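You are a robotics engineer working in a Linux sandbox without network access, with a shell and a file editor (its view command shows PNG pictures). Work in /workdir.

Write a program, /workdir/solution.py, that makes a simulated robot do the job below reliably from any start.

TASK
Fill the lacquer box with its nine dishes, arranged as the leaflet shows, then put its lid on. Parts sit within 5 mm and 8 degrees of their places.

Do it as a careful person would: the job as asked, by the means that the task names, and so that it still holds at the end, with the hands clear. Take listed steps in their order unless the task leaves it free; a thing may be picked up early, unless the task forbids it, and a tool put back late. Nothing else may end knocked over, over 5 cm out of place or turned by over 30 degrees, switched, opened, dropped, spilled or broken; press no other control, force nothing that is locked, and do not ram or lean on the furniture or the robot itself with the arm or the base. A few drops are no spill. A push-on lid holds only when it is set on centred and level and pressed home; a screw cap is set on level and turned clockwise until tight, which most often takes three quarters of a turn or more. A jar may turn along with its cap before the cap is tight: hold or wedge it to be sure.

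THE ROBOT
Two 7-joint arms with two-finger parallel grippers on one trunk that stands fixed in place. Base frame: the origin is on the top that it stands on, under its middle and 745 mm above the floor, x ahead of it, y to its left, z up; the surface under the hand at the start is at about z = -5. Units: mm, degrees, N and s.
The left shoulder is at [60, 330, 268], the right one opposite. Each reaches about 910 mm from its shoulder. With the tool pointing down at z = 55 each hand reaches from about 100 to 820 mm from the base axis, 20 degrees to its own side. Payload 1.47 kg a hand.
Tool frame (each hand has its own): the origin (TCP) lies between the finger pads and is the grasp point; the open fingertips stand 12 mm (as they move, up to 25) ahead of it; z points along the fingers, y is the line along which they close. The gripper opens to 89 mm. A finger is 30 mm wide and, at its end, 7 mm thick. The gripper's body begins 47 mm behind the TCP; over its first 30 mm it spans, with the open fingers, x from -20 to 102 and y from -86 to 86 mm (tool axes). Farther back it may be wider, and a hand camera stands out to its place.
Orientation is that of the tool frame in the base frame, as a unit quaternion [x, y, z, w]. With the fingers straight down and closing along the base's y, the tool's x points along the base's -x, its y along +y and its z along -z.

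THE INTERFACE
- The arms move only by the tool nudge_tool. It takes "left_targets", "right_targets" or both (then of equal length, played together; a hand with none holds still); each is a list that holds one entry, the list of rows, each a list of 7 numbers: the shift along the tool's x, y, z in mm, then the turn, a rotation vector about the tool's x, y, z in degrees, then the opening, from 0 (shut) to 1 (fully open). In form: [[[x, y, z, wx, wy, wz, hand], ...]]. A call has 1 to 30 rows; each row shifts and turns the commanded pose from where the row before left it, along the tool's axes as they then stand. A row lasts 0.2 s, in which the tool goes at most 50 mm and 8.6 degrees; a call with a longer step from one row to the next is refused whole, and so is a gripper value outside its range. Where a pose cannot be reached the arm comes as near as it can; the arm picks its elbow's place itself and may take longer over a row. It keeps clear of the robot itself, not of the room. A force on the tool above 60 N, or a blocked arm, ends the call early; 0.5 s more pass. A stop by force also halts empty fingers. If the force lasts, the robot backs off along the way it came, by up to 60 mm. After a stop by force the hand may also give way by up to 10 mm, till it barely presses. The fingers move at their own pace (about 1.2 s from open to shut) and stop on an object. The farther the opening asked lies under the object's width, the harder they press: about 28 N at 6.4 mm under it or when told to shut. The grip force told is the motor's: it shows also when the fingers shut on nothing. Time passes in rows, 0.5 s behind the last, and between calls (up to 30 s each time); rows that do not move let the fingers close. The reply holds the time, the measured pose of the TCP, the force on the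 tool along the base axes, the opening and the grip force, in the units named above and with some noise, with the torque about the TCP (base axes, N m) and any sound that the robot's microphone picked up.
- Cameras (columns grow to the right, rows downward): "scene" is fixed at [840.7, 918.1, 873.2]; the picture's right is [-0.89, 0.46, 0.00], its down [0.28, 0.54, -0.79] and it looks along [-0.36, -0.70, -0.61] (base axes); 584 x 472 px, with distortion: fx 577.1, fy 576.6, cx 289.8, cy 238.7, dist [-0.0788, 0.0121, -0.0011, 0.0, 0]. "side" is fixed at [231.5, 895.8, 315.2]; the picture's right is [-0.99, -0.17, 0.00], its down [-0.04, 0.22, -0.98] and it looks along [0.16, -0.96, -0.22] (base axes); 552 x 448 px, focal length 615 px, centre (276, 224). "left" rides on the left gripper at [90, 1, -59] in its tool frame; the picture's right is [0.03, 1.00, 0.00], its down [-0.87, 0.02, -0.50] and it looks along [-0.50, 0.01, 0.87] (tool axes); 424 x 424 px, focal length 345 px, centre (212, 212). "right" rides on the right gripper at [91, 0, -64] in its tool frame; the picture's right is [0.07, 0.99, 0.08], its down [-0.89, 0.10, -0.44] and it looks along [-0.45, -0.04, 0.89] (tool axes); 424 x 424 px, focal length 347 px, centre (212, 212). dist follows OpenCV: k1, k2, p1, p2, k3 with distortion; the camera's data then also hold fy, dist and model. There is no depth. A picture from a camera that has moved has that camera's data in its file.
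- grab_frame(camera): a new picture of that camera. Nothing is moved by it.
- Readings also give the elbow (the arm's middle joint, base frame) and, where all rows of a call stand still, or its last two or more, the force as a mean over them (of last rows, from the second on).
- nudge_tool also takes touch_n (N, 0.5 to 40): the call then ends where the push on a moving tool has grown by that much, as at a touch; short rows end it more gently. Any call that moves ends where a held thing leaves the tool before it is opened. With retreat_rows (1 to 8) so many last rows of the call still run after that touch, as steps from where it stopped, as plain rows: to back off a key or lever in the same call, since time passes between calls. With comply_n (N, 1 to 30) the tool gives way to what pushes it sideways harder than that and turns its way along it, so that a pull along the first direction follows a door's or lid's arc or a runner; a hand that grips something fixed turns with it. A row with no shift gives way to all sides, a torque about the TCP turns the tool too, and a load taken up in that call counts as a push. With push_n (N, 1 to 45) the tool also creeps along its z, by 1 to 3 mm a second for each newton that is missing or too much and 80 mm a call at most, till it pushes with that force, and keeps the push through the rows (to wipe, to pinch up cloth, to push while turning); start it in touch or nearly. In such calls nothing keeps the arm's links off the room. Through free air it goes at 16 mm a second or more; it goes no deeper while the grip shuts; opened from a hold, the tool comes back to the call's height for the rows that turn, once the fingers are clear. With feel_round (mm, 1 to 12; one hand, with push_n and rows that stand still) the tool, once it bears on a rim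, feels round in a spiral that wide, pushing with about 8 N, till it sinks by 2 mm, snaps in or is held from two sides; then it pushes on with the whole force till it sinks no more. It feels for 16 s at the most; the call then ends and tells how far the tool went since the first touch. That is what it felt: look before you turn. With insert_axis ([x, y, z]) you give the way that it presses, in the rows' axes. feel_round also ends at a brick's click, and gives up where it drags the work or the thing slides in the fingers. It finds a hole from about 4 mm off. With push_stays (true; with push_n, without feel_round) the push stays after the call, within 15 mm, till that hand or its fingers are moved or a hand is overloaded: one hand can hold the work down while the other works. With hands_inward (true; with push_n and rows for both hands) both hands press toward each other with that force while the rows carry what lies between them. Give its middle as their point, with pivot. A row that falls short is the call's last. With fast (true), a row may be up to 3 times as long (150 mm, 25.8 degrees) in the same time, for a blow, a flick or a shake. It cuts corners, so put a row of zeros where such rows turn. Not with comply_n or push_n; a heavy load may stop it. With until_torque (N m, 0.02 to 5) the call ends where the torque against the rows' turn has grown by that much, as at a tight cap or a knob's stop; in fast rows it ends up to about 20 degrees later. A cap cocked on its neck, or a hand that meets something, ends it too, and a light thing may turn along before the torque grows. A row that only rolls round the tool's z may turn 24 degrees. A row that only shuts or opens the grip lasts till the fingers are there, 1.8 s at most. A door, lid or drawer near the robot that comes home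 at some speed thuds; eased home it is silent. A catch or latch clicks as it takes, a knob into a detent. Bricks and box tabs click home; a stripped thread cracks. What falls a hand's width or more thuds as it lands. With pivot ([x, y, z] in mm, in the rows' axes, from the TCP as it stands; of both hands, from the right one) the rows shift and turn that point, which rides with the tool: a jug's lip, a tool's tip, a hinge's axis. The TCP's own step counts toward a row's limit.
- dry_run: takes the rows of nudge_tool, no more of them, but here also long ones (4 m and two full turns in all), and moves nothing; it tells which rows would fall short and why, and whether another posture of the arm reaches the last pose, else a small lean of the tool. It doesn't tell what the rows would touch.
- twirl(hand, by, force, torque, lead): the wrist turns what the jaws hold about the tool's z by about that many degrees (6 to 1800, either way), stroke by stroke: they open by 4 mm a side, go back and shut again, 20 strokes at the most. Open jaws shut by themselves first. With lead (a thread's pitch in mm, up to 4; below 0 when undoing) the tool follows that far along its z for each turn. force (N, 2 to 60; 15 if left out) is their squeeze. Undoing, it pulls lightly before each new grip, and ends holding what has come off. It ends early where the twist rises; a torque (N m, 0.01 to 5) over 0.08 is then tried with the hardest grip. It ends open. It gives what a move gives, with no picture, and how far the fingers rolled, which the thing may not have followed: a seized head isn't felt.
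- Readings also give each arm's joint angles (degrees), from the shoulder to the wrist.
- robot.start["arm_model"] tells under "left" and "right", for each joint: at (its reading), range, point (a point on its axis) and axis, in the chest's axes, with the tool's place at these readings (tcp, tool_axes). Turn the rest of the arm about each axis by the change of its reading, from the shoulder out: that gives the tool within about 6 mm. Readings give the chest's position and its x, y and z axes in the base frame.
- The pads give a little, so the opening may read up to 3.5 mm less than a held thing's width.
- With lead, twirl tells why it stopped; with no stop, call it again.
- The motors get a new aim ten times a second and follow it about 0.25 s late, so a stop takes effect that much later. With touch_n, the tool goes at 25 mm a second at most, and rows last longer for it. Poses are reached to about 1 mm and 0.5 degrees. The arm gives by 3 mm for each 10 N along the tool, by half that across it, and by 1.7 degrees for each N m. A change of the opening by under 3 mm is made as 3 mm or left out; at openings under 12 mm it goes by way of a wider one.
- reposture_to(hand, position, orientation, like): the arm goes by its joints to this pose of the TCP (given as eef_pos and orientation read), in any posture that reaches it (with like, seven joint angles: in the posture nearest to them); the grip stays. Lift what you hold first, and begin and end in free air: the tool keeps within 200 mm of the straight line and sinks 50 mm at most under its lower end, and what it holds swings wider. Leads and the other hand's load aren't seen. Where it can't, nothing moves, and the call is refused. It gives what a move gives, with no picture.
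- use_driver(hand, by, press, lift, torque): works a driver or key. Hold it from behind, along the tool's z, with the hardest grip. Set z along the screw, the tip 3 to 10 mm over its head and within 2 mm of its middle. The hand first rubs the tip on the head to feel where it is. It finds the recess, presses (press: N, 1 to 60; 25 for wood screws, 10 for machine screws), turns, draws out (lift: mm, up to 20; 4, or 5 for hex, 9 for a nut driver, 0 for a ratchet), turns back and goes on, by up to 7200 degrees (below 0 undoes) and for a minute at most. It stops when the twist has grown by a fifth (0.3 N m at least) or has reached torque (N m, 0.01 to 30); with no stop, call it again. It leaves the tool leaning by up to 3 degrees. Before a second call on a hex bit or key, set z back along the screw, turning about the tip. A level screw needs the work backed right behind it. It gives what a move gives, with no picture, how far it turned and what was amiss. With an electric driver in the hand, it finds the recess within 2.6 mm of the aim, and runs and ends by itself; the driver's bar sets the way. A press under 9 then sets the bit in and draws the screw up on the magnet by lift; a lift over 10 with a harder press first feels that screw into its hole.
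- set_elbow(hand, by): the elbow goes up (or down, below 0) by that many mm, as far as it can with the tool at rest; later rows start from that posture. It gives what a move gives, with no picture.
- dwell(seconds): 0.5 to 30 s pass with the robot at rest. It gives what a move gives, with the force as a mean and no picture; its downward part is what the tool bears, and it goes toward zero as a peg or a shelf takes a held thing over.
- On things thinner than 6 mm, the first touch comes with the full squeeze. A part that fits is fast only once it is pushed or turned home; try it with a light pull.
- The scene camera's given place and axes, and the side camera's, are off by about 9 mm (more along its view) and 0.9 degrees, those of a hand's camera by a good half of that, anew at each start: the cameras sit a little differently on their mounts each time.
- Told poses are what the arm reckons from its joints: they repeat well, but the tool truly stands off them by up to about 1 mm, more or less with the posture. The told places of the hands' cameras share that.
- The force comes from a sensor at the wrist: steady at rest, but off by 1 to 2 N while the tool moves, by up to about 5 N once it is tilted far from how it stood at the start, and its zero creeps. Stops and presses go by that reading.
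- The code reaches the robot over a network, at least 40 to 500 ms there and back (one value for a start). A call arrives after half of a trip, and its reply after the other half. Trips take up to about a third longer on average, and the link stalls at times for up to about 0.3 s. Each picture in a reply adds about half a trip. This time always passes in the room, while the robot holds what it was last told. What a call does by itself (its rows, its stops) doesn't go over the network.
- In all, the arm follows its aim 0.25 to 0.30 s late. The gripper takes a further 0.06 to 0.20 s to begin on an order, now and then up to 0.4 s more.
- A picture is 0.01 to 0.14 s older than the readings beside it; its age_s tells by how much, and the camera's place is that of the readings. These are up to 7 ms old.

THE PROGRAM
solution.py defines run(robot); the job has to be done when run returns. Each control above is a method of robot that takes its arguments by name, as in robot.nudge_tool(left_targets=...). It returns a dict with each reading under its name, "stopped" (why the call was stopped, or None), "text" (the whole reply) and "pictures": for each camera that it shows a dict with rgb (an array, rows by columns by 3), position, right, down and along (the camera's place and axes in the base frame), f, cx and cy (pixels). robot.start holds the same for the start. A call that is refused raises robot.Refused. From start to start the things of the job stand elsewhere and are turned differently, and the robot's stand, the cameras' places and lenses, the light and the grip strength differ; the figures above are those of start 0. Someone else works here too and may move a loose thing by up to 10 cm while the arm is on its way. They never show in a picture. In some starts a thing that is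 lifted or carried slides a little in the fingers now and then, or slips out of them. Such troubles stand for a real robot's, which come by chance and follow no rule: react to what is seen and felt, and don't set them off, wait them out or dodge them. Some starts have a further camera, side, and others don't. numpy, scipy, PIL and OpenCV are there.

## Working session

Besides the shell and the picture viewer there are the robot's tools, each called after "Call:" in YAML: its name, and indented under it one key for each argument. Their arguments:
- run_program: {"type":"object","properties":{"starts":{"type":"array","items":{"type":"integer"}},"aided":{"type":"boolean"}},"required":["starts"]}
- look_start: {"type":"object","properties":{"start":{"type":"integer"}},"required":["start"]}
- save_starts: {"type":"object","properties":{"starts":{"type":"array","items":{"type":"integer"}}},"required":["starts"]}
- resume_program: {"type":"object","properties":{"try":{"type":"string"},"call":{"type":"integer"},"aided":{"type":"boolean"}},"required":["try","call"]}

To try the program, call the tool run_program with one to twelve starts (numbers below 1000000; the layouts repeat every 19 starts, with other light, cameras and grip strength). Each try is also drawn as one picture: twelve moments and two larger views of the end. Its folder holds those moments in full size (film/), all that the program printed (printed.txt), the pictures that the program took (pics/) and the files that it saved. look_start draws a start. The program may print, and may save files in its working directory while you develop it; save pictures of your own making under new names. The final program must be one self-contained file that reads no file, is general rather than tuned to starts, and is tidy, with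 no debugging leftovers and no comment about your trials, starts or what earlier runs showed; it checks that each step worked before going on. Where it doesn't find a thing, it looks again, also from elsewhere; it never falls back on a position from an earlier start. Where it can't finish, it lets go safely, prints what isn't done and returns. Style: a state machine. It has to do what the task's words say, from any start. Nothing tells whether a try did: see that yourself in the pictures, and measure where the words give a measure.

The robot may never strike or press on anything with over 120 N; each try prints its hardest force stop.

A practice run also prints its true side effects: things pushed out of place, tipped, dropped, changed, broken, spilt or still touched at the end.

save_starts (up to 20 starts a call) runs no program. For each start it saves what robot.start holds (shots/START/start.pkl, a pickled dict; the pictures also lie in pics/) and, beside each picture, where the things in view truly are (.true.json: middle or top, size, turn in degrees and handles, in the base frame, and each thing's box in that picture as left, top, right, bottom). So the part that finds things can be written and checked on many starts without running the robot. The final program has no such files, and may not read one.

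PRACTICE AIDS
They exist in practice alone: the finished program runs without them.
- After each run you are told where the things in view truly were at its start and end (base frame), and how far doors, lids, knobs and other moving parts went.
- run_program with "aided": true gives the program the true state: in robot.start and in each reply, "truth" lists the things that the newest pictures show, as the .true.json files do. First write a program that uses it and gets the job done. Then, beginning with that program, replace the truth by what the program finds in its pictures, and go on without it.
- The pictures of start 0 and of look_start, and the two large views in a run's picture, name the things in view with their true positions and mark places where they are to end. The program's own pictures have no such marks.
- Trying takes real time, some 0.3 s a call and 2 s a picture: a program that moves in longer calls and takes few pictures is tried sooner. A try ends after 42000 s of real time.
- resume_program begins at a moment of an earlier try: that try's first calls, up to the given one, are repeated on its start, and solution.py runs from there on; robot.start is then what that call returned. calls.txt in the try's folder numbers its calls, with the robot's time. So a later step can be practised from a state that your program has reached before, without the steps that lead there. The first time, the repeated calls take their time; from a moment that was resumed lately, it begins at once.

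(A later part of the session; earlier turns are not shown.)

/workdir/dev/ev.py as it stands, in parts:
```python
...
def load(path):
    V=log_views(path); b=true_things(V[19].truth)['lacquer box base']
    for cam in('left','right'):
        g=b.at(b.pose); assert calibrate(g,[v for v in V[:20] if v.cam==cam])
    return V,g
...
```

```bash
cd /workdir; cat src/20_vision.py
```

```text
# ---------------------------------------------------------------- pictures

class Mount:
    """How a camera truly sits against its told place, and how well that is known."""

    def __init__(self):
        self.error = np.eye(4)
        self.calibrated = False

    @property
    def doubt(self):
        return 2.0 if self.calibrated else 7.0


class View:
    """A picture, its camera, and the parts of the robot that stood in the way."""

    def __init__(self, picture, mount, robot_solids):
        self.rgb = np.asarray(picture["rgb"], np.float32)
        self.mount, self.robot_solids = mount, robot_solids
        axes = [picture["right"], picture["down"], picture["along"]]
        self.told = pose_from(picture["position"], axes)
        self.focal = np.array([picture["f"], picture.get("fy", picture["f"])])
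        self.centre = np.array([picture["cx"], picture["cy"]]) - 0.5
        self.distortion = picture.get("dist")

    @property
    def pose(self):
        return self.told @ self.mount.error

    @property
    def eye(self):
        return self.pose[:3, 3]

    def project(self, points):
        local = transform(np.linalg.inv(self.pose), points)
        flat = local[..., :2] / np.maximum(local[..., 2:], 1.0)
        if self.distortion is not None:
            k1, k2, p1, p2, k3 = self.distortion
            r2 = np.minimum((flat ** 2).sum(-1, keepdims=True), 1.5)
            skew = np.array([p2, p1])
            radial = 1 + r2 * (k1 + r2 * (k2 + r2 * k3)) + 2 * (flat @ skew)[..., None]
            flat = flat * radial + r2 * skew
        return flat * self.focal + self.centre

    def frames(self, pixels, border=3):
        return ((pixels > border) & (pixels < np.array(self.rgb.shape[1::-1]) - 1 - border)).all(-1)

    def sees(self, points, solids=()):
        seen = self.frames(self.project(points))
        for group, margin in ((self.robot_solids, self.mount.doubt), (solids, 0.7)):
            for corners in group:
                if seen.any():
                    seen[seen] = ~hidden_by(corners, points[seen], self.eye, margin)
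        return seen

    def open_area(self, solids=()):
        """A mask of the pixels that show neither the robot nor one of the solids."""
        mask = np.ones(self.rgb.shape[:2], np.float32)
        for corners in [*self.robot_solids, *solids]:
            corners = padded(corners, self.mount.doubt)
            corners = corners[(corners - self.eye) @ self.pose[:3, 2] > 10]
            if len(corners) > 2:
                cv2.fillConvexPoly(mask, cv2.convexHull(self.project(corners).astype(np.int32)), 0)
        return mask

    def colours(self, points):
        return sample(self.rgb, self.project(points)[None])[0]


def sample(image, pixels, method=cv2.INTER_LINEAR, border=cv2.BORDER_REPLICATE):
    pixels = np.clip(pixels, -9, 4000).astype(np.float32)
    return cv2.remap(image, pixels, None, method, borderMode=border)


# ---------------------------------------------------------------- exact poses from edges

class Trace:
    """The edges that one view shows across each visible edge point of a thing."""

    STEP = 0.5

    def __init__(self, view, thing, solids=(), reach=np.zeros(6)):
        self.view = view
        edges = thing.shape.edges
        points = thing.points(edges[:, 0])
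        along, face, other_face = (edges[:, i] @ thing.pose[:3, :3].T for i in (1, 2, 3))
        sight = unit(view.eye - points)
        facing = np.stack([(face * sight).sum(1), (other_face * sight).sum(1)])
        upright = np.abs(edges[:, 1, 2]) > 0.5
        keep = (facing.max(0) > 0.15) & ~(upright & (facing.min(0) > 0)) & view.sees(points, solids)
        for corners in thing.solids():
            keep &= ~hidden_by(corners, points, view.eye, -0.2)
        self.count = int(keep.sum())
        if not self.count:
            return
        self.nominal, points = edges[keep, 0], points[keep]
        self.pixels = view.project(points)
        slopes = np.stack([view.project(points + axis) - self.pixels for axis in np.eye(3)], -1)
        tangents = unit(np.einsum("nij,nj->ni", slopes, along[keep]))
        normals = tangents[:, ::-1] * [1, -1]
        pull = np.einsum("ni,nij->nj", normals, slopes) @ thing.pose[:3, :3]
        off_the_wall = (edges[keep, 2] + edges[keep, 3]) * [1, 1, 0]
        sign = np.where((pull * off_the_wall).sum(1, keepdims=True) < 0, -1, 1)
        self.normals, pull = normals * sign, pull * sign
        lever = (self.nominal - UP * thing.shape.height) * thing.size
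        self.jacobian = np.hstack([pull, np.radians(np.cross(lever, pull))])
        outer = (edges[:, 0] * edges[:, 3]).sum(1) > 0
        window = min(np.ceil((np.abs(self.jacobian) @ reach).max()), 80) + 4
        breadth = np.clip(1.7 * view.focal[0] / np.linalg.norm(view.eye - points[0]), 2.5, 5)
        self.scan(tangents * breadth, window, ((facing.min(0) < 0) & outer)[keep], thing.shape in (DISH, CUP))

    def scan(self, tangents, window, silhouette, black):
        """Find the peaks of the colour gradient along each normal, and how distinct they are."""
        steps = np.arange(-window - 2 * self.STEP, window + 2.5 * self.STEP, self.STEP)
        line = self.pixels[:, None] + self.normals[:, None] * steps[:, None]
        profile = np.mean([sample(self.view.rgb, line + tangents[:, None] * shift, cv2.INTER_CUBIC)
                           for shift in np.linspace(-1, 1, 7)], 0)
        rise = profile[:, 2:] - profile[:, :-2]
        slope = np.sqrt((rise ** 2).mean(2))
        before, here, after = slope[:, :-2], slope[:, 1:-1], slope[:, 2:]
        peak = (here > before) & (here >= after) & (here > 0.4 * maximum_filter1d(here, 9))
        strength = here ** 2 / (here ** 2 + (0.09 * profile[:, 2:-2].mean(2) + 2) ** 2)
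        strength[silhouette[:, None] & (rise[:, 1:-1].sum(2) < 0)] *= 0.6
        if black:
            chroma = np.ptp(profile, axis=2)
            fading = (chroma[:, 1:-3] - chroma[:, 3:-1]) / (here + 2)
            strength *= np.clip(1.5 - 2.5 * fading, 0, 1)
        self.strength = strength * peak * self.view.frames(line[:, 2:-2], 1)
        vertex = (after - before) / np.maximum(4 * here - 2 * before - 2 * after, 1e-6)
        self.offsets = steps[2:-2] + self.STEP * np.clip(vertex, -0.5, 0.5)

    def score(self, steps, spacing):
        """How much edge each of many pose changes meets, forgiving the spacing between them."""
        blur = np.median(np.linalg.norm(self.jacobian * spacing, axis=1)) / self.STEP
        spread = sum(maximum_filter1d(self.strength, 2 * int(extra + share * blur) + 1)
                     for extra, share in ((1, 0.2), (1.5, 0.4), (2, 0.6)))
        last = spread.shape[1] - 1
        index = np.clip(steps @ self.jacobian.T / self.STEP + last / 2 + 0.5, 0, last).astype(int)
        return spread[np.arange(self.count), index].sum(1)

    def match(self, step, tolerance):
        """For each point, the offset and weight of the best edge near where a step puts it."""
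        miss = self.offsets - (self.jacobian @ step)[:, None]
        weights = self.strength * np.exp(-0.5 * (miss / tolerance) ** 2)
        best = np.arange(self.count), weights.argmax(1)
        return self.offsets[best], weights[best]


def traces_of(thing, views, solids=(), reach=np.zeros(6)):
    traces = [Trace(view, thing, solids, reach) for view in views]
    return [trace for trace in traces if trace.count >= 12]


def search_step(traces, reach):
    """The pose change within reach that meets most edges, by a coarse-to-fine beam search."""
    effect = np.sqrt((np.vstack([trace.jacobian for trace in traces]) ** 2).mean(0)) + 1e-6
    pixels = 1.0
    while np.prod(2 * np.round(reach * effect / pixels) + 1) > 6000:
        pixels *= 1.2
    counts = np.round(reach * effect / pixels).astype(int)
    spacing = 2 * reach / (2 * counts + 1)
    steps = np.array(list(itertools.product(*(range(-n, n + 1) for n in counts)))) * spacing
    while True:
        ranking = np.argsort(-sum(trace.score(steps, spacing) for trace in traces))
        coarse = spacing * effect > 1.0
        if not coarse.any():
            return steps[ranking[0]]
        spacing = np.where(coarse, spacing / 2, spacing)
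        around = np.array(list(itertools.product(*((-0.5, 0.5) if c else (0,) for c in coarse))))
        steps = (steps[ranking[:80], None] + around * spacing).reshape(-1, 6)


def fit(thing, views, reach, solids=()):
    """A copy of the thing, moved to where its edges lie in the views.

    reach gives how far it may be off in each shift and turn of its own axes (0: not at all).
    The copy's quality is the share of its visible edges that were found.
    """
    thing, reach = thing.at(thing.pose), np.asarray(reach, float)
    pivot = frame(UP * thing.shape.height * thing.size)
    free = reach > 0
    for searched in (reach, np.minimum(reach, 1.5), 0 * reach):
        traces = traces_of(thing, views, solids, searched)
        if not traces:
            return thing
        step = search_step(traces, searched)
        jacobian = np.vstack([trace.jacobian[:, free] for trace in traces])
        for tolerance in (1.2, 0.9, 0.7, 0.7):
            offsets, weights = np.hstack([trace.match(step, tolerance) for trace in traces])
            normal = jacobian.T * weights @ jacobian + np.diag(4 / reach[free] ** 2)
            step[free] = np.linalg.solve(normal, jacobian.T @ (weights * offsets))
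        thing.pose = thing.pose @ pivot @ motion(step) @ np.linalg.inv(pivot)
    thing.quality = float(np.hstack([trace.match(step, 1.2)[1] for trace in traces]).mean())
    return thing


def refit(thing, views, reach, solids=()):
    """Like fit, but the thing stays close to its known pose unless another fits clearly better."""
    near, far = (fit(thing, views, within, solids) for within in (np.minimum(reach, 1.2), reach))
    return far if far.quality > near.quality + 0.07 else near


def calibrate(box, views):
    """Correct a hand camera's mount, and the box's pose and size; tells whether all views agree."""
    sightings = [(view, fit(box, [view], [32, 32, 35, 1.5, 1.5, 9])) for view in views]
    traces = [Trace(view, seen) for view, seen in sightings if seen.quality > 0.55]
    traces = [trace for trace in traces if trace.count > 100]
    if len(traces) < 5:
        return False
    views = [trace.view for trace in traces]
    mount, origin, size = views[0].mount, box.pose, box.size
    spread = np.array([5, 5, 7, 0.6, 0.6, 0.6, 50, 50, 50, 20, 20])

    def residuals(values, matches):
        mount.error = motion(values[:6])
        box.pose, box.size = origin @ frame(values[6:9], values[9]), size + values[10] / 100
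        misses = [np.sqrt(weights) * (((trace.view.project(box.points(trace.nominal)) - trace.pixels)
                                       * trace.normals).sum(1) - offsets)
                  for trace, offsets, weights in matches]
        return np.concatenate([*misses, values / spread])

    values = np.zeros(len(spread))
    for tolerance in (0.8, 1.2, 0.9):
        matches = [(trace, *trace.match(np.zeros(6), tolerance)) for trace in traces]
        values = least_squares(residuals, values, args=(matches,), loss="soft_l1", f_scale=0.7).x
        residuals(values, matches)
        traces = traces_of(box, views)
    agreeing = [trace for trace in traces if trace.match(np.zeros(6), 1.2)[1].mean() > 0.5]
    mount.calibrated = len(agreeing) >= max(5, len(views) - 1)
    if not mount.calibrated:
        mount.error = np.eye(4)
    return mount.calibrated


def mostly_seen(thing, views, solids):
    corners = thing.points(thing.shape.outline + UP * thing.shape.height)
    return np.any([view.sees(corners, solids) for view in views], 0).mean() > 0.7


# ---------------------------------------------------------------- finding things

class Chart:
    """A grid over a part of the table on which the evidence of several views is added up."""

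    def __init__(self, middle, extent, cell, taken=()):
        self.cell = cell
        x, y = (np.arange(at - half, at + half, cell) for at, half in zip(middle, extent))
        self.grid = np.stack(np.meshgrid(x, y, [0.0], indexing="ij"), -1)[:, :, 0]
        self.free = np.ones(self.grid.shape[:2], bool)
        for corners in taken:
            self.free &= outside(corners, self.grid) > 20

    def warp(self, view, image, mask, z):
        """An image and its mask as they lie on the level plane at height z."""
        pixels = view.project(self.grid + UP * z)
        return sample(image, pixels), sample(mask, pixels, cv2.INTER_NEAREST, cv2.BORDER_CONSTANT)

    def gather(self, layers, offsets):
        """For each cell, the sum of each layer's value at its offset from that cell."""
        total = np.zeros(self.grid.shape[:2], np.float32)
        rows, columns = total.shape
        for layer, (i, j) in zip(layers, np.round(offsets[:, :2] / self.cell).astype(int)):
            if abs(i) < rows and abs(j) < columns:
                total[max(-i, 0):rows - max(i, 0), max(-j, 0):columns - max(j, 0)] += \
                    layer[max(i, 0):rows + min(i, 0), max(j, 0):columns + min(j, 0)]
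        return total


def outline_layers(chart, views, solids, levels, bins):
    """Charts of dark-to-bright edges by their direction, and of how well each cell was seen.

    A standing thing's outline is its foot on the side toward the camera and its top elsewhere.
    """
    edges = np.zeros((bins, *chart.grid.shape[:2]), np.float32)
    cover = np.zeros(chart.grid.shape[:2], np.float32)
    rows, columns = np.indices(cover.shape)
    for view in views:
        mask, sight = view.open_area(solids), view.eye - chart.grid
        pixels = chart.cell * view.focal[0] / (view.eye[2] - levels[0])
        image = np.log(cv2.GaussianBlur(view.rgb[..., 1], (0, 0), 0.35 * pixels) + 40)
        for z, side in zip(levels, (1, -1)):
            flat, seen = chart.warp(view, image, mask, z)
            seen = cv2.erode(seen, None)
            dx, dy = cv2.Scharr(flat, -1, 0, 1) / 16, cv2.Scharr(flat, -1, 1, 0) / 16
            power = dx * dx + dy * dy
            facing = side * (dx * sight[..., 0] + dy * sight[..., 1]) > 0
            index = np.round(np.arctan2(dy, dx) * bins / (2 * np.pi)).astype(int) % bins
            edges[index, rows, columns] += seen * facing * power / (power + 0.06)
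            cover += seen / 2
    edges = sum(weight * np.roll(edges, shift, 0)
                for shift, weight in zip(range(-2, 3), (0.4, 0.9, 1, 0.9, 0.4)))
    return [cv2.GaussianBlur(layer, (0, 0), 1.0) for layer in edges], cover


def find_outlines(shape, sizes, views, solids, chart, level, count):
    """The likeliest places of a shape that stands upright at a level, best first."""
    bins = 48
    levels = level, level + shape.height * np.mean(sizes)
    edges, cover = outline_layers(chart, views, solids, levels, bins)
    loop = Shape((shape.outline + shape.foot) / 2, 0, shape.period, shape.radius / 7).edges
    best = np.zeros((3, *cover.shape), np.float32)
    for size, yaw in itertools.product(sizes, np.arange(0, shape.period, 360 / bins)):
        offsets = transform(frame(yaw=yaw), loop[:, 0] * size)
        index = np.round((bearing(loop[:, 3].T) + yaw) * bins / 360).astype(int) % bins
        score = 1.0
        for side in np.array_split(np.arange(len(loop)), 4):
            met = chart.gather([edges[i] for i in index[side]], offsets[side])
            seen = chart.gather([cover] * len(side), offsets[side])
            score = score * np.sqrt(np.sqrt(met / (seen + 0.3 * len(side))))
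        better = chart.free & (score > best[0])
        best[0][better], best[1][better], best[2][better] = score[better], size, yaw
    found = []
    while len(found) < count and best[0].max() > 0.12:
        cell = np.unravel_index(best[0].argmax(), cover.shape)
        score, size, yaw = map(float, best[:, cell[0], cell[1]])
        found.append(Thing(shape, frame(chart.grid[cell] + UP * level, yaw), size))
        found[-1].quality = score
        best[0][np.linalg.norm(chart.grid - chart.grid[cell], axis=2) < 0.6 * shape.radius] = 0
    return found


def find_leaflet(views, chart, level):
    """The leaflet, by its two rows of four dark drawings on bright paper, and their contrast."""
    columns, rows = np.array([-0.36, -0.12, 0.12, 0.36]), (0.15, 0.45)
    dark = np.array([(u + du, v + dv) for u in columns for v in rows
                     for du, dv in ((-0.06, 0), (0.06, 0), (0, -0.05), (0, 0.05))])
    bright = np.array([(u, v) for u in (-0.48, 0.48) for v in (0.05, 0.25, 0.35, 0.55, 0.7)]
                      + [(u, 0.35) for u in (-0.36, -0.24, -0.12, 0, 0.12, 0.24, 0.36)]
                      + [(u, 0.02) for u in (-0.36, -0.27, 0.03, 0.12, 0.24, 0.36)]
                      + [(u, 0.53) for u in (-0.24, 0, 0.24)]
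                      + [(0.06, 0.29), (0.18, 0.29), (0.3, 0.7), (0.4, 0.7), (-0.39, 0.6)])
    images = [cv2.GaussianBlur(view.rgb.min(2), (0, 0), 2.5) for view in views]
    images = [np.minimum(image / np.percentile(view.rgb[..., 1], 90), 1)
              for image, view in zip(images, views)]
    masks = [view.open_area() for view in views]
    layers = {}

    def layer(height):
        key = round(height / 12)
        if key not in layers:
            pairs = [chart.warp(*seen, level + 12 * key) for seen in zip(views, images, masks)]
            layers[key] = ((sum(flat * mask for flat, mask in pairs) + 0.1)
                           / (sum(mask for _, mask in pairs) + 0.2))
        return layers[key]

    def brightness(model, spots):
        offsets = model.points(*spots.T)
        return chart.gather([layer(z) for z in offsets[:, 2]], offsets) / len(spots)

    best, leaflet = -1.0, None
    for width, yaw in itertools.product(range(370, 480, 15), range(-90, 91, 3)):
        model = Leaflet(frame(yaw=yaw), width)
        score = brightness(model, bright) - brightness(model, dark)
        cell = np.unravel_index(score.argmax(), score.shape)
        if score[cell] > best:
            best, leaflet = score[cell], Leaflet(frame(chart.grid[cell] + UP * level, yaw), width)
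    return leaflet, float(best)


def main_colour(colours):
    """The colour of a filling, leaving out the shadows between its pieces and the highlights."""
    ranked = colours[np.argsort(colours.max(1))]
    return np.median(ranked[int(0.4 * len(ranked)):int(0.9 * len(ranked))], 0)


def tone(colour, ground):
    """Lightness, redness and yellowness of a colour against the ground beside it."""
    red, green, blue = np.log(colour / (ground + 1) + 0.12)
    return np.array([(red + green) / 3, red - green, (green - blue) * 0.6])


def filling_tone(thing, views, solids):
    """The tone of what a dish holds against the table; None if no view shows both."""
    filling = thing.points(thing.shape.filling)
    around = thing.position * [1, 1, 0] + np.vstack([polygon(r, 24) for r in (60, 85, 110, 150)])
    tones = []
    for view in views:
        inner, outer = view.sees(filling, solids), view.sees(around, [*solids, *thing.solids()])
        if inner.mean() > 0.7 and outer.sum() >= 10:
            table = main_colour(view.colours(around[outer]))
            tones.append(tone(main_colour(view.colours(filling[inner])), table))
    return np.median(tones, 0) if tones else None


def read_ring(leaflet, view):
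    """The fillings in the leaflet's drawing from above, clockwise from the top; None if unclear."""
    steps = np.linspace(-0.18, 0.18, 181)
    page = leaflet.points(*np.meshgrid(leaflet.RING[0] + steps, leaflet.RING[1] - steps))
    seen = view.sees(page.reshape(-1, 3)).reshape(page.shape[:2])
    if seen.mean() < 0.5:
        return None
    image = sample(view.rgb, view.project(page))
    paper = main_colour(image[seen])
    ink = ((image[..., 1] < 0.55 * paper[1]) & seen).astype(np.uint8)
    for contour in cv2.findContours(ink, cv2.RETR_LIST, cv2.CHAIN_APPROX_NONE)[0]:
        hull = cv2.convexHull(contour)
        left, top, width, height = cv2.boundingRect(hull)
        middle, radii = np.array([left + width / 2, top + height / 2]), np.array([width, height]) / 2
        if np.abs(radii - 51).max() > 11 or np.abs(middle - 90).max() > 32:
            continue
        tones = []
        for slot in range(8):
            rays = direction(45.0 * slot - 90 + np.linspace(-11, 11, 7))[:, :2]
            spots = middle + radii * rays * np.linspace(0.42, 0.75, 9)[:, None, None]
            tones.append(tone(main_colour(sample(image, spots).reshape(-1, 3)), paper))
        known = np.array(list(FILLINGS.values()))
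        misfit = cdist(tones - np.mean(tones, 0), known - known.mean(0))
        slots, kinds = linear_sum_assignment(misfit ** 2)
        if misfit[slots, kinds].max() < 0.4:
            return tuple(list(FILLINGS)[kind] for kind in kinds)
    return None
```

```bash
cd /workdir/dev; ls; cat build.sh trace.py hooks.py sm.py replay.py off.py ed.py
```

```text
build.sh
common.py
ed.py
ev.py
exp1.py
exp2.py
geom.py
hooks.py
kin.py
leaf.py
mont.py
off.py
reach.py
replay.py
sm.py
t.py
tones.npy
trace.py
truth.py
#!/bin/bash
# build.sh [extra files]: concatenates src parts (and extras) into solution.py
cd /workdir
python - "$@" <<'P'
import sys,glob
parts=[open(f).read().strip('\n') for f in sorted(glob.glob('src/*.py'))+sys.argv[1:]]
open('solution.py','w').write('\n\n\n'.join(parts)+'\n')
compile(open('solution.py').read(),'solution.py','exec')
P
# ======== development tracing
_NAMES={'apricot dish':'dried apricot dish','berry dish':'berry sweet dish','ginkgo dish':'ginkgo nut dish','jujube dish':'jujube dish','pollen dish':'pine pollen sweet dish','rice dish':'rice puff dish','sesame dish':'black sesame sweet dish','walnut dish':'walnut dish','pine nut cup':'pine nut cup','lid':'lacquer box lid','':'lacquer box base'}
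_out=print; _CUR={}; _FITS=[]; _NOTES=[]
_fit=fit
def fit(thing,views,reach,solids=()):
    r=_fit(thing,views,reach,solids); c=r.at(r.pose); c.quality=r.quality; c.reach=reach; c.truth=dict(_CUR.get('truth',{})); c.state=_CUR.get('state'); _FITS.append((c,list(views),solids,thing.at(thing.pose))); return r
def _terr(job,t):
    T=getattr(job.rig.robot,'truth',{}).get(_NAMES[t.name])
    if not T: return ''
    d=difference(frame([*T['centre'][:2],T['foot_top_z'][0]],T['yaw']),t.pose); d[5]=wrap(yaw_of(t.pose)-T['yaw'],t.shape.period); return f"terr{d[[0,1,2,5]]}"+(f"tilt{T['tilt']}" if T['tilt'] else '')
def _serr(job,t):
    P=job.table.box.pose@job.table.places[t.name]; d=difference(P,t.pose); return np.r_[d[:3],wrap(yaw_of(t.pose)-yaw_of(P),t.shape.period),tilt_of(t.pose)]
def _wrap_state(name):
    f=getattr(Job,name)
    def g(s):
        import time
        _CUR.update(truth=s.rig.robot.truth,state=name)
        n=len(_FITS); t0=time.process_time(); h0=s.transfer.hold if s.transfer else None; _NOTES.clear()
        r=f(s); q=' '.join(f'{x[0].name[:2]}{x[0].quality:.2f}' for x in _FITS[n:][:14]); x=''; T=s.table
        if name=='calibrate': x=f"k {T.box.size:.3f} {_terr(s,T.box)}"
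        if name=='search': q=''; x=' '.join(f'{p.name[:3]}{p.position[:2].astype(int)}' for p in T.parts.values() if not T.seated(p.name))
        if name=='choose' and r is State.APPROACH: x=f"== {s.part.name} {s.transfer.key} tilt {tilt_of(s.part.pose):.0f}"
        if name=='approach': x=_terr(s,s.part)
        if name=='grip': x=f'gap {s.transfer.arm.gap-s.width:.1f}'
        if name=='align': x=f"slid{difference(np.linalg.inv(h0),np.linalg.inv(s.transfer.hold))} {_terr(s,s.part)} box {_terr(s,T.box)}"
        if name=='lower': x=f'{_serr(s,s.part)}'
        if name=='inspect': x=f"{_serr(s,s.part)} {_terr(s,s.part)} worst {max([0]+[np.linalg.norm(_serr(s,p)[:3]) for p in T.in_box()]):.1f}"
        if _NOTES or (name,r.name) not in(('release','INSPECT'),('grip','CARRY'),('carry','ALIGN')): _out(f"{len(s.rig.robot.log)-1} {s.rig.readings['time']:.0f}s {name}>{r.name[:5]} {q} {x} {' '.join(_NOTES)}"+(f' cpu{time.process_time()-t0:.0f}' if time.process_time()-t0>3 else ''))
        return r
    setattr(Job,name,g)
for _s in State:
    if _s is not State.END: _wrap_state(_s.name.lower())
_move=Arm.move
def _m(s,*p,**k):
    r=_move(s,*p,**k)
    if not r:
        st=s.rig.readings['stopped']; d=difference(s.tool,p[-1])
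        _NOTES.append(f"touch{d[2]:.1f}" if st and 'as was asked' in st else f"!{s.name} short{d} at{s.polar(p[-1])} {st and st[:70]}")
    return r
Arm.move=_m
_route=Arm.route
def _r(s,a,b,*x,**k):
    r=_route(s,a,b,*x,**k)
    if r is None: _NOTES.append(f'!noroute {s.name} {s.polar(a)}>{s.polar(b)}')
    return r
Arm.route=_r


# ======== development hooks (not part of the final program)
import pickle as _pk, time as _time, traceback as _tb
np.set_printoptions(precision=1, suppress=True, linewidth=200)
class _Log:
    def __init__(s, robot):
        s._r = robot; s.start = robot.start; s.Refused = robot.Refused; s.log = [('start', {}, dict(robot.start))]; s.truth = {}
        s._t(robot.start)
    def _t(s, r):
        for t in r.get('truth') or []: s.truth[t['name']] = t
    def __getattr__(s, n):
        f = getattr(s._r, n)
        def g(**k):
            try: r = f(**k)
            except s.Refused as e:
                s.log.append((n, k, 'REFUSED ' + str(e))); print('REFUSED', n, str(e)[:150]); raise
            s.log.append((n, k, dict(r))); s._t(r); return r
        return g
_run = run
def run(robot):
    global _out
    L = _Log(robot); _f = open('trace.txt', 'w'); _out = lambda s: print(s, file=_f, flush=True)
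    try: _run(L)
    except Exception: print(_tb.format_exc()[-900:])
    finally: _pk.dump(L.log, open('log.pkl', 'wb'))
"""summary of traces: only the unusual lines"""
import sys,glob,re
NORMAL={'survey>CALIB','read_leaflet>SEARC','approach>GRIP','align>LOWER','lower>RELEA','inspect>CHOOS','choose>FINIS','finish>END','choose>APPRO','calibrate>READ_'}
for d in sorted(glob.glob(f'/workdir/runs/{sys.argv[1]}*')):
    try: L=open(d+'/trace.txt').read().splitlines()
    except FileNotFoundError: print(d,'no trace'); continue
    print('##',d.split('/')[-1],L[-1].split()[1],'picks',sum('==' in l for l in L),open(d+'/printed.txt').read().strip()[-110:].replace('\n',' | '))
    first=True; n=0
    for l in L:
        t=l.split()[2]; q=[float(x) for x in re.findall(r'(?<![\[\d.-])(?:[a-z]{2}| )(0\.\d\d) ',l)]
        odd=t not in NORMAL or '!' in l or 'False' in l
        if t=='search>CHOOS' and first: odd='!' in l; first=False
        m=re.search(r'slid\[(.*?)\]',l)
        if m and max(abs(float(x)) for x in m[1].split())>2: odd=True
        for m in re.findall(r'terr\[(.*?)\]',l):
            if max(abs(float(x)) for x in m.split())>2.4: odd=True
        if odd:
            n+=1
            if n<=int(sys.argv[2] if len(sys.argv)>2 else 8): print('  ',re.sub(r' +',' ',l)[:210])
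"""replay a logged run through the current src (must make the same calls)"""
import sys,glob,pickle
sys.path.insert(0,'/workdir/dev')
import off
from off import *
exec(compile(open('/workdir/dev/trace.py').read(),'trace','exec'),off.__dict__)
class End(Exception): pass
class Replay:
    class Refused(Exception): pass
    def __init__(s,path,upto=10**9):
        s.L=pickle.load(open(glob.glob(f'/workdir/runs/{path}/log.pkl')[0],'rb')); s.start=s.L[0][2]; s.log=[s.L[0]]; s.truth={}; s.upto=upto
    def __getattr__(s,n):
        def g(**k):
            i=len(s.log)
            if i>=len(s.L) or i>s.upto or s.L[i][0]!=n: raise End(f'{i} {n}')
            s.log.append(s.L[i]); r=s.L[i][2]
            if isinstance(r,str): raise s.Refused(r)
            for t in r.get('truth') or []: s.truth[t['name']]=t
            return r
        return g
def replay(path,upto=10**9,quiet=True):
    import io,contextlib
    j=off.Job(Replay(path,upto))
    try:
        with contextlib.redirect_stdout(io.StringIO() if quiet else sys.stdout): j.run()
    except End as e: print('replay ended',e)
    return j
def crop(view,things,centre,half,scale,solids=(),gamma=.6,dots=True):
    im=draw(view,things if dots else [],scale,solids,flip=False,gamma=gamma); c=(view.project(centre)*scale).astype(int); h=half*scale
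    im=cv2.copyMakeBorder(im,h,h,h,h,0); c=np.clip(c,0,424*scale); return im[c[1]:c[1]+2*h,c[0]:c[0]+2*h][::-1,::-1].copy()
"""offline helpers: load the src parts and saved shots"""
import sys,glob,pickle,os,time
sys.path.insert(0,'/workdir/dev')
for f in sorted(glob.glob('/workdir/src/*.py')): exec(compile(open(f).read(),f,'exec'))
from truth import truth
from mont import mont
np.set_printoptions(precision=2,suppress=True,linewidth=170)
def shape_of(n): return DISH if 'dish' in n else CUP if 'cup' in n else BOX if 'base' in n else LID if 'box lid' in n else None
def true_things(T,k=None):
    if isinstance(T,list): T={t['name']:t for t in T}
    k=k or np.mean([T[n]['size'][0]/d for n,d in(('lacquer box base',208),('lacquer box lid',203)) if n in T])
    out={}
    for n,t in T.items():
        s=shape_of(n)
        if s: out[n]=Thing(s,frame([*t['centre'][:2],t['foot_top_z'][0]],t['yaw']),k,n)
    return out
def draw(view,things,scale=2,solids=(),flip=True,gamma=.75):
    im=cv2.resize((255*(view.rgb[...,::-1]/255)**gamma).astype(np.uint8),None,fx=scale,fy=scale,interpolation=cv2.INTER_CUBIC)
    for t in things:
        for tr in traces_of(t,[view],list(solids)+[s for o in things if o is not t for s in o.solids()]):
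            w=tr.match(np.zeros(6),1.2)[1]
            for q,ww in zip(tr.pixels,w): cv2.circle(im,tuple((((q+.5)*scale-.5)*16).astype(int)),18,(0,255,0) if ww>.4 else (255,80,255),-1,cv2.LINE_AA,4)
    return im[::-1,::-1].copy() if flip else im
class Fake:
    class Refused(Exception): pass
    def __init__(s,st): s.start=st
    def grab_frame(s,camera): return {'pictures':{camera:s.pic}}
def old_views(path,n):
    S=pickle.load(open(path,'rb')); st=pickle.load(open(f'/workdir/shots/{n}/start.pkl','rb'))
    rig=Rig(Fake(st)); V=[]
    for s in S:
        if s['cam']=='scene': continue
        rig.readings=s['reading']; rig.robot.pic=s; a=rig.arms[s['cam']=='right']; v=a.look(); v.tag=s['tag']; v.cam=s['cam']; v.truth=s['truth']; V.append(v)
    return V
def old_survey(n): return old_views(f'/workdir/runs/008_start{n}/shots.pkl',n)
def log_views(path):
    L=pickle.load(open(glob.glob(f'/workdir/runs/{path}/log.pkl')[0],'rb')); rig=Rig(Fake(L[0][2])); V=[]; T={}
    for i,(n,k,r) in enumerate(L):
        if isinstance(r,str): continue
        for t in r.get('truth') or []: T[t['name']]=t
        if 'left_eef_pos' in r: rig.readings=r
        if n=='grab_frame' and k['camera'] in('left','right'):
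            c=k['camera']; rig.robot.pic=r['pictures'][c]; a=rig.arms[c=='right']; v=a.look(); v.i=i; v.cam=c; v.truth=dict(T); v.tool=a.tool; v.gap=a.gap; V.append(v)
    return V
def calibrated(path):
    """survey views with calibrated mounts, true things"""
    if isinstance(path,int): V=old_survey(path); T=truth(path); C=V
    else: V=log_views(path); T=V[19].truth; C=V[10:20]
    TT=true_things(T); b=TT['lacquer box base']; out=[]
    for cam in('left','right'):
        g=b.at(b.pose); S=[(v,fit(g,[v],[25,25,25,1.5,1.5,3])) for v in C if v.cam==cam]
        S=[(v,f) for v,f in S if f.quality>.5 and traces_of(f,[v])[0].count>100]
        if S: q=calibrate(g,S); out.append((cam,len(S),round(float(q),2),difference(b.pose,g.pose)[[0,1,2,5]],round(float(g.size-b.size),3)))
    return V,T,TT,out
def true_leaflet(T):
    t=T['lacquer box leaflet']; yaw=t['yaw']+90; p=np.array(t['centre'])-direction(yaw)*t['size'][1]/2; p[2]=t['foot_top_z'][0]
    return Leaflet(frame(p,yaw),t['size'][0])
def sub(f,a,b,n=1):
    f='/workdir/src/'+{'head':'00_head','geo':'10_geometry','vis':'20_vision','arm':'30_arm','table':'40_table','plan':'50_plan','job':'60_job'}[f]+'.py' if '/' not in f else f
    s=open(f).read(); assert s.count(a)>=1,(f,a); assert n==0 or s.count(a)==n,(s.count(a),a); open(f,'w').write(s.replace(a,b))
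def between(f,a,z,b):
    f='/workdir/src/'+{'head':'00_head','geo':'10_geometry','vis':'20_vision','arm':'30_arm','table':'40_table','plan':'50_plan','job':'60_job'}[f]+'.py'
    s=open(f).read(); i=s.index(a); j=s.index(z,i+1) if z else len(s); open(f,'w').write(s[:i]+b+s[j:])
```

```bash
cd /workdir/dev; python sm.py 013 14
```

```text
## 013_start38 743s picks 10 e. | Not in place: lid, pine nut cup, apricot dish, berry dish, ginkgo dish, jujube dish, rice dish, walnut dish
   138 317s approach>RECOV ap0.84 ap0.85 terr[ 0.4 -2.8 -0.1 -0.9] 
   140 321s recover>SEARC 
   205 460s search>CHOOS lid[546 299] pin[ 479 -181] juj[ 424 -316] wal[ 196 -267] ber[144 170] gin[ 268 -456] ric[287 298] apr[532 80] cpu6
   211 485s approach>RECOV ap0.87 ap0.84 terr[ 0.3 -2.9 -0.1 -0.7] 
   213 489s recover>SEARC 
   216 495s search>CHOOS lid[546 299] pin[ 479 -181] juj[ 424 -316] wal[ 196 -267] ber[144 170] gin[ 268 -456] ric[287 298] apr[533 80] 
   218 500s approach>RECOV ap0.87 ap0.85 terr[ 1.3 -2.6 -0.1 0.7] 
   220 504s recover>SEARC 
   222 508s search>CHOOS lid[546 299] pin[ 479 -181] juj[ 424 -316] wal[ 196 -267] ber[144 170] gin[ 268 -456] ric[287 298] apr[532 81] 
   224 513s approach>RECOV ap0.87 ap0.88 terr[-0. -1.6 -0.1 -0.8] 
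   226 517s recover>SEARC 
   228 521s search>CHOOS lid[546 299] pin[ 479 -181] juj[ 424 -316] wal[ 196 -267] ber[144 170] gin[ 268 -456] ric[287 298] apr[532 81] 
   230 526s approach>RECOV ap0.88 ap0.88 terr[ 0.1 -1.8 -0.1 -0.5] 
   232 530s recover>SEARC 
## 013_start39 513s picks 8 Found no way to put the pine nut cup in its place. | Not in place: lid, pine nut cup
   64 149s calibrate>READ_ 0.83 0.82 0.83 0.84 0.80 0.73 0.75 0.78 0.75 0.85 0.87 0.00 0.00 0.75 k 0.995 terr[0.4 0.2 0.1 0.1] !right short[ -4.2 -0.1 156.5 0.3 20.8 -0.1] at[ 51.5 543. 160.7 -124.4] None !right s
   77 196s align>LOWER po0.78 po0.78 0.78 slid[-0. 2.4 -0.6 0.9 -0. 0.2] terr[ 0. 0.8 -0.2 0.2]tilt1 box terr[ 0.3 0.5 0.1 -0.1] 
## 013_start40 197s picks 0  nut cup, apricot dish, berry dish, ginkgo dish, jujube dish, pollen dish, rice dish, sesame dish, walnut dish
   90 174s search>CHOOS lid[218 681] pin[345 449] juj[245 61] wal[186 391] pol[113 209] apr[119 65] ber[ 308 -154] gin[307 -37] ric[ 205 -149] ses[-12 482] !right short[-118.8 -378.7 -312.1 15. -1. 66.1] at[-65. 3
## 013_start41 175s picks 1 ce: lid, pine nut cup, apricot dish, berry dish, ginkgo dish, jujube dish, rice dish, sesame dish, walnut dish
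## 013_start42 571s picks 13 The box is filled and its lid is on.
   118 241s carry>ALIGN !right short[-367.2 -68.2 38.3 -0. -0.1 128.8] at[ 29. 400.1 93.6 -33.6] None
   119 241s align>LOWER gi0.27 gi0.83 0.87 slid[-0.2 -0.3 -6.5 -2.4 -0.3 0.2] terr[-0.9 -0.5 2.5 0.6]tilt2 box terr[-0.7 -0. 0.2 1. ] 
   136 274s carry>RECOV !left short[146. 15.7 -2. -0.1 0.5 -68.7] at[-43.7 496.9 93.6 39.3] stopped in row 6 (left hand): the held thing left the tool; the comman
   138 277s recover>SEARC 
   140 280s search>CHOOS lid[464 386] pin[ 472 -395] wal[269 79] juj[ 231 -284] ric[ 359 -244] ber[375 168] 
   184 359s carry>RECOV !right short[-33.9 -50.4 -0.5 0.2 -0.1 15.4] at[ 35. 377.1 93.6 -84.4] stopped in row 5 (right hand): the held thing left the tool; the comma
   186 362s recover>SEARC 
   188 365s search>CHOOS lid[464 386] pin[ 472 -395] juj[ 231 -284] ric[ 362 -249] 
   195 377s carry>RECOV !right short[-0.2 -0.2 1.6 0. 0.1 -0. ] at[ 15.7 311. 49.2 -32.9] stopped in row 2 (right hand): the held thing left the tool; the comma
   197 381s recover>SEARC 
   201 388s search>CHOOS lid[464 386] pin[ 472 -395] juj[ 231 -284] ric[ 363 -247] 
   268 529s align>LOWER li0.91 li0.91 0.88 0.87 slid[ 1. 0.2 -1.2 0.3 -0.5 0.3] terr[ 0.3 -0. -0.6 0. ] box terr[-0.2 0.6 0.2 0. ] !noroute right [-50.1 239.7 328.5 90. ]>[ 62.3 306.9 310.8 113.2]
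   271 537s lower>ALIGN [ 0.1 0.5 68. 0. 0.1] touch9.2
   274 539s align>LOWER li0.91 li0.91 0.89 0.89 slid[ 0.5 -0.4 0.1 -0.4 -0.9 -0. ] terr[ 1.4 -0.5 1.4 0. ]tilt1 box terr[ 0.1 0.3 0.2 -0. ] !noroute right [ 52.8 247.9 310.5 142.7]>[ 62.3 307.4 310.8 113.2]
## 013_start43 1228s picks 5  nut cup, apricot dish, berry dish, ginkgo dish, jujube dish, pollen dish, rice dish, sesame dish, walnut dish
   65 120s calibrate>READ_ 0.81 0.00 0.00 0.69 0.82 0.79 0.82 0.83 0.77 0.90 0.82 0.85 0.86 0.85 k 1.016 terr[ 1. 1.2 -0.8 0.5] !left short[-45.1 17.3 263.2 -1. 21.9 4.6] at[-50.9 621. 165. 123.8] None !left short
   100 191s inspect>CHOOS 0.75 0.75 se0.60 se0.61 po0.58 po0.59 [ 2.1 2.1 0. -0. 0. ] terr[ 3. -0.2 -1.2 0.6] worst 3.0 
   139 258s approach>GRIP be0.79 be0.79 terr[ 0.9 1.2 -0.8 -0.2] !right short[ 0.3 13.6 0.5 -0.1 0.1 -4.5] at[ 72.3 637.4 101.9 138.2] None
   143 266s carry>CARRY !noroute right [ 72.1 637.2 47. 138.4]>[ 35.6 499.7 92. -32.6]
   272 387s inspect>SEARC 0.00 0.00 0.00 0.00 [ 331.7 201.3 -7.6 -152.2 0. ] terr[ 0.5 2.4 -0.8 0.8] worst 0.0 !right short[ -11. -448.2 -33.5 -2.2 11.5 20. ] at[ 28.3 489.2 184. 162. ] None !right short[ -11.8 -4
   1068 1212s search>FINIS lid[460 346] pin[ 207 -423] juj[ 620 -254] wal[459 83] ber[250 280] ric[271 151] !right short[ -64.9 -468.5 -95.8 12.7 0.7 -175.4] at[ 26.4 544.3 243.7 0. ] None !right short[ -64.9 -468
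## 013_start44 411s picks 5 ed | Not in place: lid, pine nut cup, apricot dish, berry dish, ginkgo dish, jujube dish, rice dish, walnut dish
   45 76s calibrate>SURVE 0.79 0.00 0.69 0.72 0.76 0.63 0.61 0.61 0.64 0.67 k 1.041 terr[-0.3 -0.7 0.3 0.3] 
   150 292s approach>CHOOS terr[ 0.5 1. 0.8 -0.1] !left short[-162.6 115.5 188.6 0. 0. -7.2] at[-73.6 710.8 101.6 88.5] None !left short[-113.8 63.7 187.8 0.4 -0.2 -4.6] at[-73.6 710.8 101.6 88.5] None
   153 299s approach>CHOOS terr[ 0.5 1. 0.8 -0.1] !left short[ 38.3 -28.3 188.2 -0.2 -0. 29.3] at[-73.6 710.8 101.6 -91.5] None !left short[ 37.5 -30.2 187.1 0. -0.1 28.8] at[-73.6 710.8 101.6 -91.5] None
   153 299s choose>APPRO == apricot dish ('left', 0, -90, 0, False) tilt 0 
   158 308s approach>GRIP ap0.86 ap0.86 terr[-0.2 -0.4 0.8 -0.1] !left short[ 38.7 -31.1 45.3 0. -0.2 -151.2] at[-73.6 710.8 101.6 88.5] None
   161 314s grip>RECOV gap -9.3 
   163 318s recover>SEARC 
   201 394s search>FINIS lid[549 366] pin[ 400 -209] wal[507 -84] ber[525 138] juj[242 228] gin[ 382 -306] ric[258 327] !left short[ 169.6 -525.8 -265.4 0.3 0.4 -172.5] at[ -29. 265. 430. -144.] None !left short[ 
   207 411s finish>END !left short[ 111.6 -697.9 -157.9 0.8 -0.5 39.8] at[ 50. 240. 330. -90.] None !noroute left [-85.5 517.4 182.3 85.4]>[ 50. 240. 330. -90.] !noroute left [-85.5 517.4 182.3 85.4]>[ 50. 240. 33
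## 013_start45 260s picks 3 sh in its place. | Not in place: lid, pine nut cup, berry dish, ginkgo dish, jujube dish, rice dish, walnut dish
```

```bash
cd /workdir/runs; for s in 39 40 43 44; do echo "## $s"; grep '!' 013_start$s/trace.txt | sed 's/  */ /g' | cut -c1-700 | head -7; done; cat 013_start43/printed.txt | sort | uniq -c | sort -rn | head -5
```

```text
## 39
64 149s calibrate>READ_ 0.83 0.82 0.83 0.84 0.80 0.73 0.75 0.78 0.75 0.85 0.87 0.00 0.00 0.75 k 0.995 terr[0.4 0.2 0.1 0.1] !right short[ -4.2 -0.1 156.5 0.3 20.8 -0.1] at[ 51.5 543. 160.7 -124.4] None !right short[ -7.8 1.8 137.2 -0.3 19.2 -0.2] at[ 51.5 543. 160.7 -124.4] None !right short[ -2.1 -0.5 132. 0.2 21.2 -0.2] at[ 50.3 555. 160.7 -143.2] None !right short[ -2.4 1. 124.3 -0.2 21. -0.2] at[ 50.3 555. 160.7 -143.2] None !right short[-13.7 -0.8 61.9 0.1 10.9 0.2] at[ 52.2 527.9 160.7 -105.1] None !right short[-5.5 0.4 31.4 0. 11.4 -0.2] at[ 52.2 527.9 160.7 -105.1] None !right short[-3.3 -8. 31.8 -1.9 22. 10.3] at[ 48.8 562.8 160.7 -161.7] None !right short[-4. -7.2 31.8 -1.9 22.1 9.
## 40
90 174s search>CHOOS lid[218 681] pin[345 449] juj[245 61] wal[186 391] pol[113 209] apr[119 65] ber[ 308 -154] gin[307 -37] ric[ 205 -149] ses[-12 482] !right short[-118.8 -378.7 -312.1 15. -1. 66.1] at[-65. 300. 430. 144.] None
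## 43
65 120s calibrate>READ_ 0.81 0.00 0.00 0.69 0.82 0.79 0.82 0.83 0.77 0.90 0.82 0.85 0.86 0.85 k 1.016 terr[ 1. 1.2 -0.8 0.5] !left short[-45.1 17.3 263.2 -1. 21.9 4.6] at[-50.9 621. 165. 123.8] None !left short[-43.4 16.6 262. -0.8 21.9 4.7] at[-50.9 621. 165. 123.8] None !left short[-35.3 4.1 260.9 -4.2 21.6 21.1] at[-51.5 605.8 165. 104.5] None !left short[-28.9 6. 259.8 -3.3 22. 17.9] at[-51.5 605.8 165. 104.5] None !left short[-13.3 0.5 257.8 -4.2 21.8 21.4] at[-51.6 589.1 165. 84.6] None
139 258s approach>GRIP be0.79 be0.79 terr[ 0.9 1.2 -0.8 -0.2] !right short[ 0.3 13.6 0.5 -0.1 0.1 -4.5] at[ 72.3 637.4 101.9 138.2] None
143 266s carry>CARRY !noroute right [ 72.1 637.2 47. 138.4]>[ 35.6 499.7 92. -32.6]
272 387s inspect>SEARC 0.00 0.00 0.00 0.00 [ 331.7 201.3 -7.6 -152.2 0. ] terr[ 0.5 2.4 -0.8 0.8] worst 0.0 !right short[ -11. -448.2 -33.5 -2.2 11.5 20. ] at[ 28.3 489.2 184. 162. ] None !right short[ -11.8 -448.1 -33.9 -2.2 11.5 19.9] at[ 28.3 489.2 184. 162. ] None !right short[ -11.1 -435.2 -34.7 2.2 11.6 -19.8] at[ 29.8 488.9 184. -159.5] None !right short[ -11.2 -435.2 -35.7 2.3 11.6 -19.8] at[ 29.8 488.9 184. -159.5] None !right short[ -7.9 -453.7 -35.8 -4.1 11.1 40. ] at[ 27.7 486.2 184. 142.7] None !right short[ -7.9 -453.7 -35.8 -4.1 11.1 40. ] at[ 27.7 486.2 184. 142.7] None !right short[ -7.9 -429.5 -35.7 4.5 11.3 -39.7] at[ 30.5 485.6 184. -140.1] None !right short[ -7.9 -429.5 
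1068 1212s search>FINIS lid[460 346] pin[ 207 -423] juj[ 620 -254] wal[459 83] ber[250 280] ric[271 151] !right short[ -64.9 -468.5 -95.8 12.7 0.7 -175.4] at[ 26.4 544.3 243.7 0. ] None !right short[ -64.9 -468.5 -95.8 12.7 0.7 -175.4] at[ 26.4 544.3 243.7 0. ] None !right short[ -63.6 -473.5 -95.8 11.3 2.5 -155.5] at[ 25.8 543.4 243.7 -19.5] None !right short[ -63.6 -473.5 -95.8 11.3 2.5 -155.5] at[ 25.8 543.4 243.7 -19.5] None !right short[ -64.3 -463.4 -95.8 -11.8 1.2 163.7] at[ 26.9 543.4 243.7 19.5] None !right short[ -64.3 -463.4 -95.8 -11.8 1.2 163.7] at[ 26.9 543.4 243.7 19.5] None !right short[ -60.7 -477.8 -95.8 9.9 3.9 -135.6] at[ 25.4 540.9 243.7 -39. ] None !right short[ -60.7 -
## 44
150 292s approach>CHOOS terr[ 0.5 1. 0.8 -0.1] !left short[-162.6 115.5 188.6 0. 0. -7.2] at[-73.6 710.8 101.6 88.5] None !left short[-113.8 63.7 187.8 0.4 -0.2 -4.6] at[-73.6 710.8 101.6 88.5] None
153 299s approach>CHOOS terr[ 0.5 1. 0.8 -0.1] !left short[ 38.3 -28.3 188.2 -0.2 -0. 29.3] at[-73.6 710.8 101.6 -91.5] None !left short[ 37.5 -30.2 187.1 0. -0.1 28.8] at[-73.6 710.8 101.6 -91.5] None
158 308s approach>GRIP ap0.86 ap0.86 terr[-0.2 -0.4 0.8 -0.1] !left short[ 38.7 -31.1 45.3 0. -0.2 -151.2] at[-73.6 710.8 101.6 88.5] None
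201 394s search>FINIS lid[549 366] pin[ 400 -209] wal[507 -84] ber[525 138] juj[242 228] gin[ 382 -306] ric[258 327] !left short[ 169.6 -525.8 -265.4 0.3 0.4 -172.5] at[ -29. 265. 430. -144.] None !left short[ 164.5 -525.3 -258.8 0.3 0.7 -173. ] at[ -29. 265. 430. -144.] None !right short[ 84.3 15.9 -1.7 -0.3 0.3 -26.7] at[ 29. 265. 430. 144.] None !right short[ 84.6 15.8 -0.1 0.2 -0.1 -26.8] at[ 29. 265. 430. 144.] None !noroute left [-73.6 708.9 175.1 87.6]>[ -29. 265. 430. -144.] !noroute left [-73.6 708.9 175.1 87.6]>[-29. 265. 430. -72.] !noroute left [-73.6 708.9 175.1 87.6]>[-29. 265. 430. 0.] !noroute left [-73.6 708.9 175.1 87.6]>[-29. 265. 430. 72.] !noroute left [-73.6 708.9 175.1
207 411s finish>END !left short[ 111.6 -697.9 -157.9 0.8 -0.5 39.8] at[ 50. 240. 330. -90.] None !noroute left [-85.5 517.4 182.3 85.4]>[ 50. 240. 330. -90.] !noroute left [-85.5 517.4 182.3 85.4]>[ 50. 240. 330. 90.] !noroute left [-85.5 517.4 182.3 85.4]>[ 50. 240. 330. -135.] !noroute left [-85.5 517.4 182.3 85.4]>[ 50. 240. 330. 135.] !noroute left [-85.5 517.4 182.3 85.4]>[ 75. 240. 330. -90.] !noroute left [-85.5 517.4 182.3 85.4]>[ 75. 240. 330. 90.] !noroute left [-85.5 517.4 182.3 85.4]>[ 75. 240. 330. -135.] !noroute left [-85.5 517.4 182.3 85.4]>[ 75. 240. 330. 135.] !noroute left [-85.5 517.4 182.3 85.4]>[ 25. 240. 330. -90.] !noroute left [-85.5 517.4 182.3 85.4]>[ 25. 240. 330.
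      3 REFUSED reposture_to it found no way there; nothing moved
      1 Not in place: lid, pine nut cup, apricot dish, berry dish, ginkgo dish, jujube dish, pollen dish, rice dish, sesame dish, walnut dish
      1 Not found: apricot dish, ginkgo dish, pollen dish, sesame dish
```

```bash
cd /workdir/dev; cat > t.py <<'E'
import pickle,numpy as np,sys
np.set_printoptions(precision=0,suppress=True,linewidth=200)
def show(run,a,b,arm):
    L=pickle.load(open(f'/workdir/runs/{run}/log.pkl','rb'))
    for i in range(a,b):
        n,k,r=L[i]
        if isinstance(r,str): print(i,n,r[:200]); continue
        if n=='dry_run': print(i,n,r['text'][:300]); continue
        if n=='grab_frame': print(i,n,k); continue
        who=[x for x in('left','right') if f'{x}_targets' in k or k.get('hand')==x]
        if who[0]!=arm: print(i,n,who); continue
        print(i,n,len(k.get(f'{arm}_targets',[[]])[0]),np.array(r[f'{arm}_eef_pos']),np.array(r[f'{arm}_joint angles']),r['stopped'], [l for l in r['text'].split('\n') if 'short' in l or 'reach' in l])
show('013_start43',134,150,'right')
show('013_start44',140,160,'left')
L=pickle.load(open(f'/workdir/runs/013_start43/log.pkl','rb')); print(L[0][2]['arm_model']['left']['range'])
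E
python t.py
```

```text
134 grab_frame {'camera': 'right'}
135 nudge_tool 30 [260. 264. 184.] [  56.   35.   22.   78.  -13.   69. -127.] None ['right hand out of reach, approached as far as the arm can: row 30 (row 30: the arm would meet the other arm; short by 14.0 mm and 5.0 degrees)']
136 nudge_tool 3 [260. 265. 102.] [  56.   40.   21.   84.  -16.   59. -126.] None []
137 nudge_tool 3 [254. 277. 102.] [  56.   42.   22.   81.  -16.   60. -129.] None []
138 grab_frame {'camera': 'right'}
139 dry_run every row is in reach
140 nudge_tool 3 [255. 277.  68.] [  58.   44.   19.   82.  -16.   56. -130.] None []
141 nudge_tool 10 [256. 277.  31.] [  58.   47.   18.   84.  -17.   52. -129.] None []
142 nudge_tool 3 [256. 277.  32.] [  58.   47.   19.   84.  -17.   52. -129.] None []
143 nudge_tool 2 [256. 276.  47.] [  58.   46.   19.   83.  -17.   53. -129.] None []
144 nudge_tool 2 [256. 276.  62.] [  58.   44.   20.   83.  -16.   55. -129.] None []
145 nudge_tool 3 [253. 282.  56.] [  59.   46.   19.   80.  -17.   56. -129.] None []
146 grab_frame {'camera': 'right'}
147 nudge_tool 8 [253. 282.  33.] [  58.   49.   19.   81.  -17.   54. -129.] None []
148 nudge_tool 1 [254. 283.  34.] [  58.   49.   19.   80.  -17.   55. -129.] None []
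149 nudge_tool 8 [254. 284.  32.] [  58.   49.   19.   80.  -17.   55. -129.] stopped in row 5 (right hand): the force on the tool changed by as much as was asked; the commanded pose now lies on the row's line, as far along as the tool got []
140 nudge_tool ['right']
141 nudge_tool ['right']
142 nudge_tool ['right']
143 grab_frame {'camera': 'right'}
144 nudge_tool ['right']
145 reposture_to ['right']
146 nudge_tool 30 [532. 191. 329.] [-35.   4.  54.  97.  -4.  80.   9.] None []
147 nudge_tool 30 [ 406. -216.  327.] [ 50.  55.  42.  20. -35. 109.  72.] None ['left hand out of reach, approached as far as the arm can: row 19 (row 19: the arm is stretched; short by 28.0 mm and 1.0 degrees)']
148 nudge_tool 1 [ 406. -216.  290.] [ 37.  46.  44.  49. -30.  94.  77.] None []
149 reposture_to 0 [ 406. -216.  291.] [57. 40.  0. 50. -0. 90. 65.] None []
150 nudge_tool 13 [ 360. -268.  289.] [ 63.  55.  -0.  23.   0. 101.  74.] None ['left hand out of reach, approached as far as the arm can: row 4 (row 4: the arm is stretched; short by 14.0 mm and 1.0 degrees)']
151 nudge_tool 30 [ 268. -304.  290.] [ 67.  54.  21.  26. -17. 101. -60.] None ['left hand out of reach, approached as far as the arm can: row 22 (row 22: the arm is stretched; short by 12.0 mm and 7.0 degrees)']
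152 reposture_to 0 [ 268. -304.  290.] [ 70.  53.   8.  27.  -7. 100. -62.] None []
153 nudge_tool 10 [ 267. -304.  289.] [ 70.  54.   9.  25.  -7. 101. -63.] None ['left hand out of reach, approached as far as the arm can: row 2 (row 2: the arm is stretched; short by 12.0 mm and 7.0 degrees)']
154 nudge_tool 30 [ 267. -303.  292.] [ 70.  54.   9.  26.  -7. 101. -63.] None ['left hand out of reach, approached as far as the arm can: row 1 (row 1: the arm is stretched; short by 33.0 mm and 0.0 degrees)']
155 nudge_tool 4 [ 267. -303.  147.] [ 70.  44.   4.  67.  -3.  69. -63.] None []
156 nudge_tool 24 [ 260. -352.  102.] [ 80.  63. -16.  42.  15.  77.  84.] None []
157 grab_frame {'camera': 'left'}
158 dry_run every row is in reach
159 nudge_tool 3 [ 262. -352.   67.] [ 81.  65. -20.  44.  19.  73.  82.] None []
[[-175.0, 175.0], [-116.0, 118.0], [-175.0, 175.0], [-3.0, 181.0], [-175.0, 175.0], [-95.0, 178.0], [-175.0, 175.0]]
```

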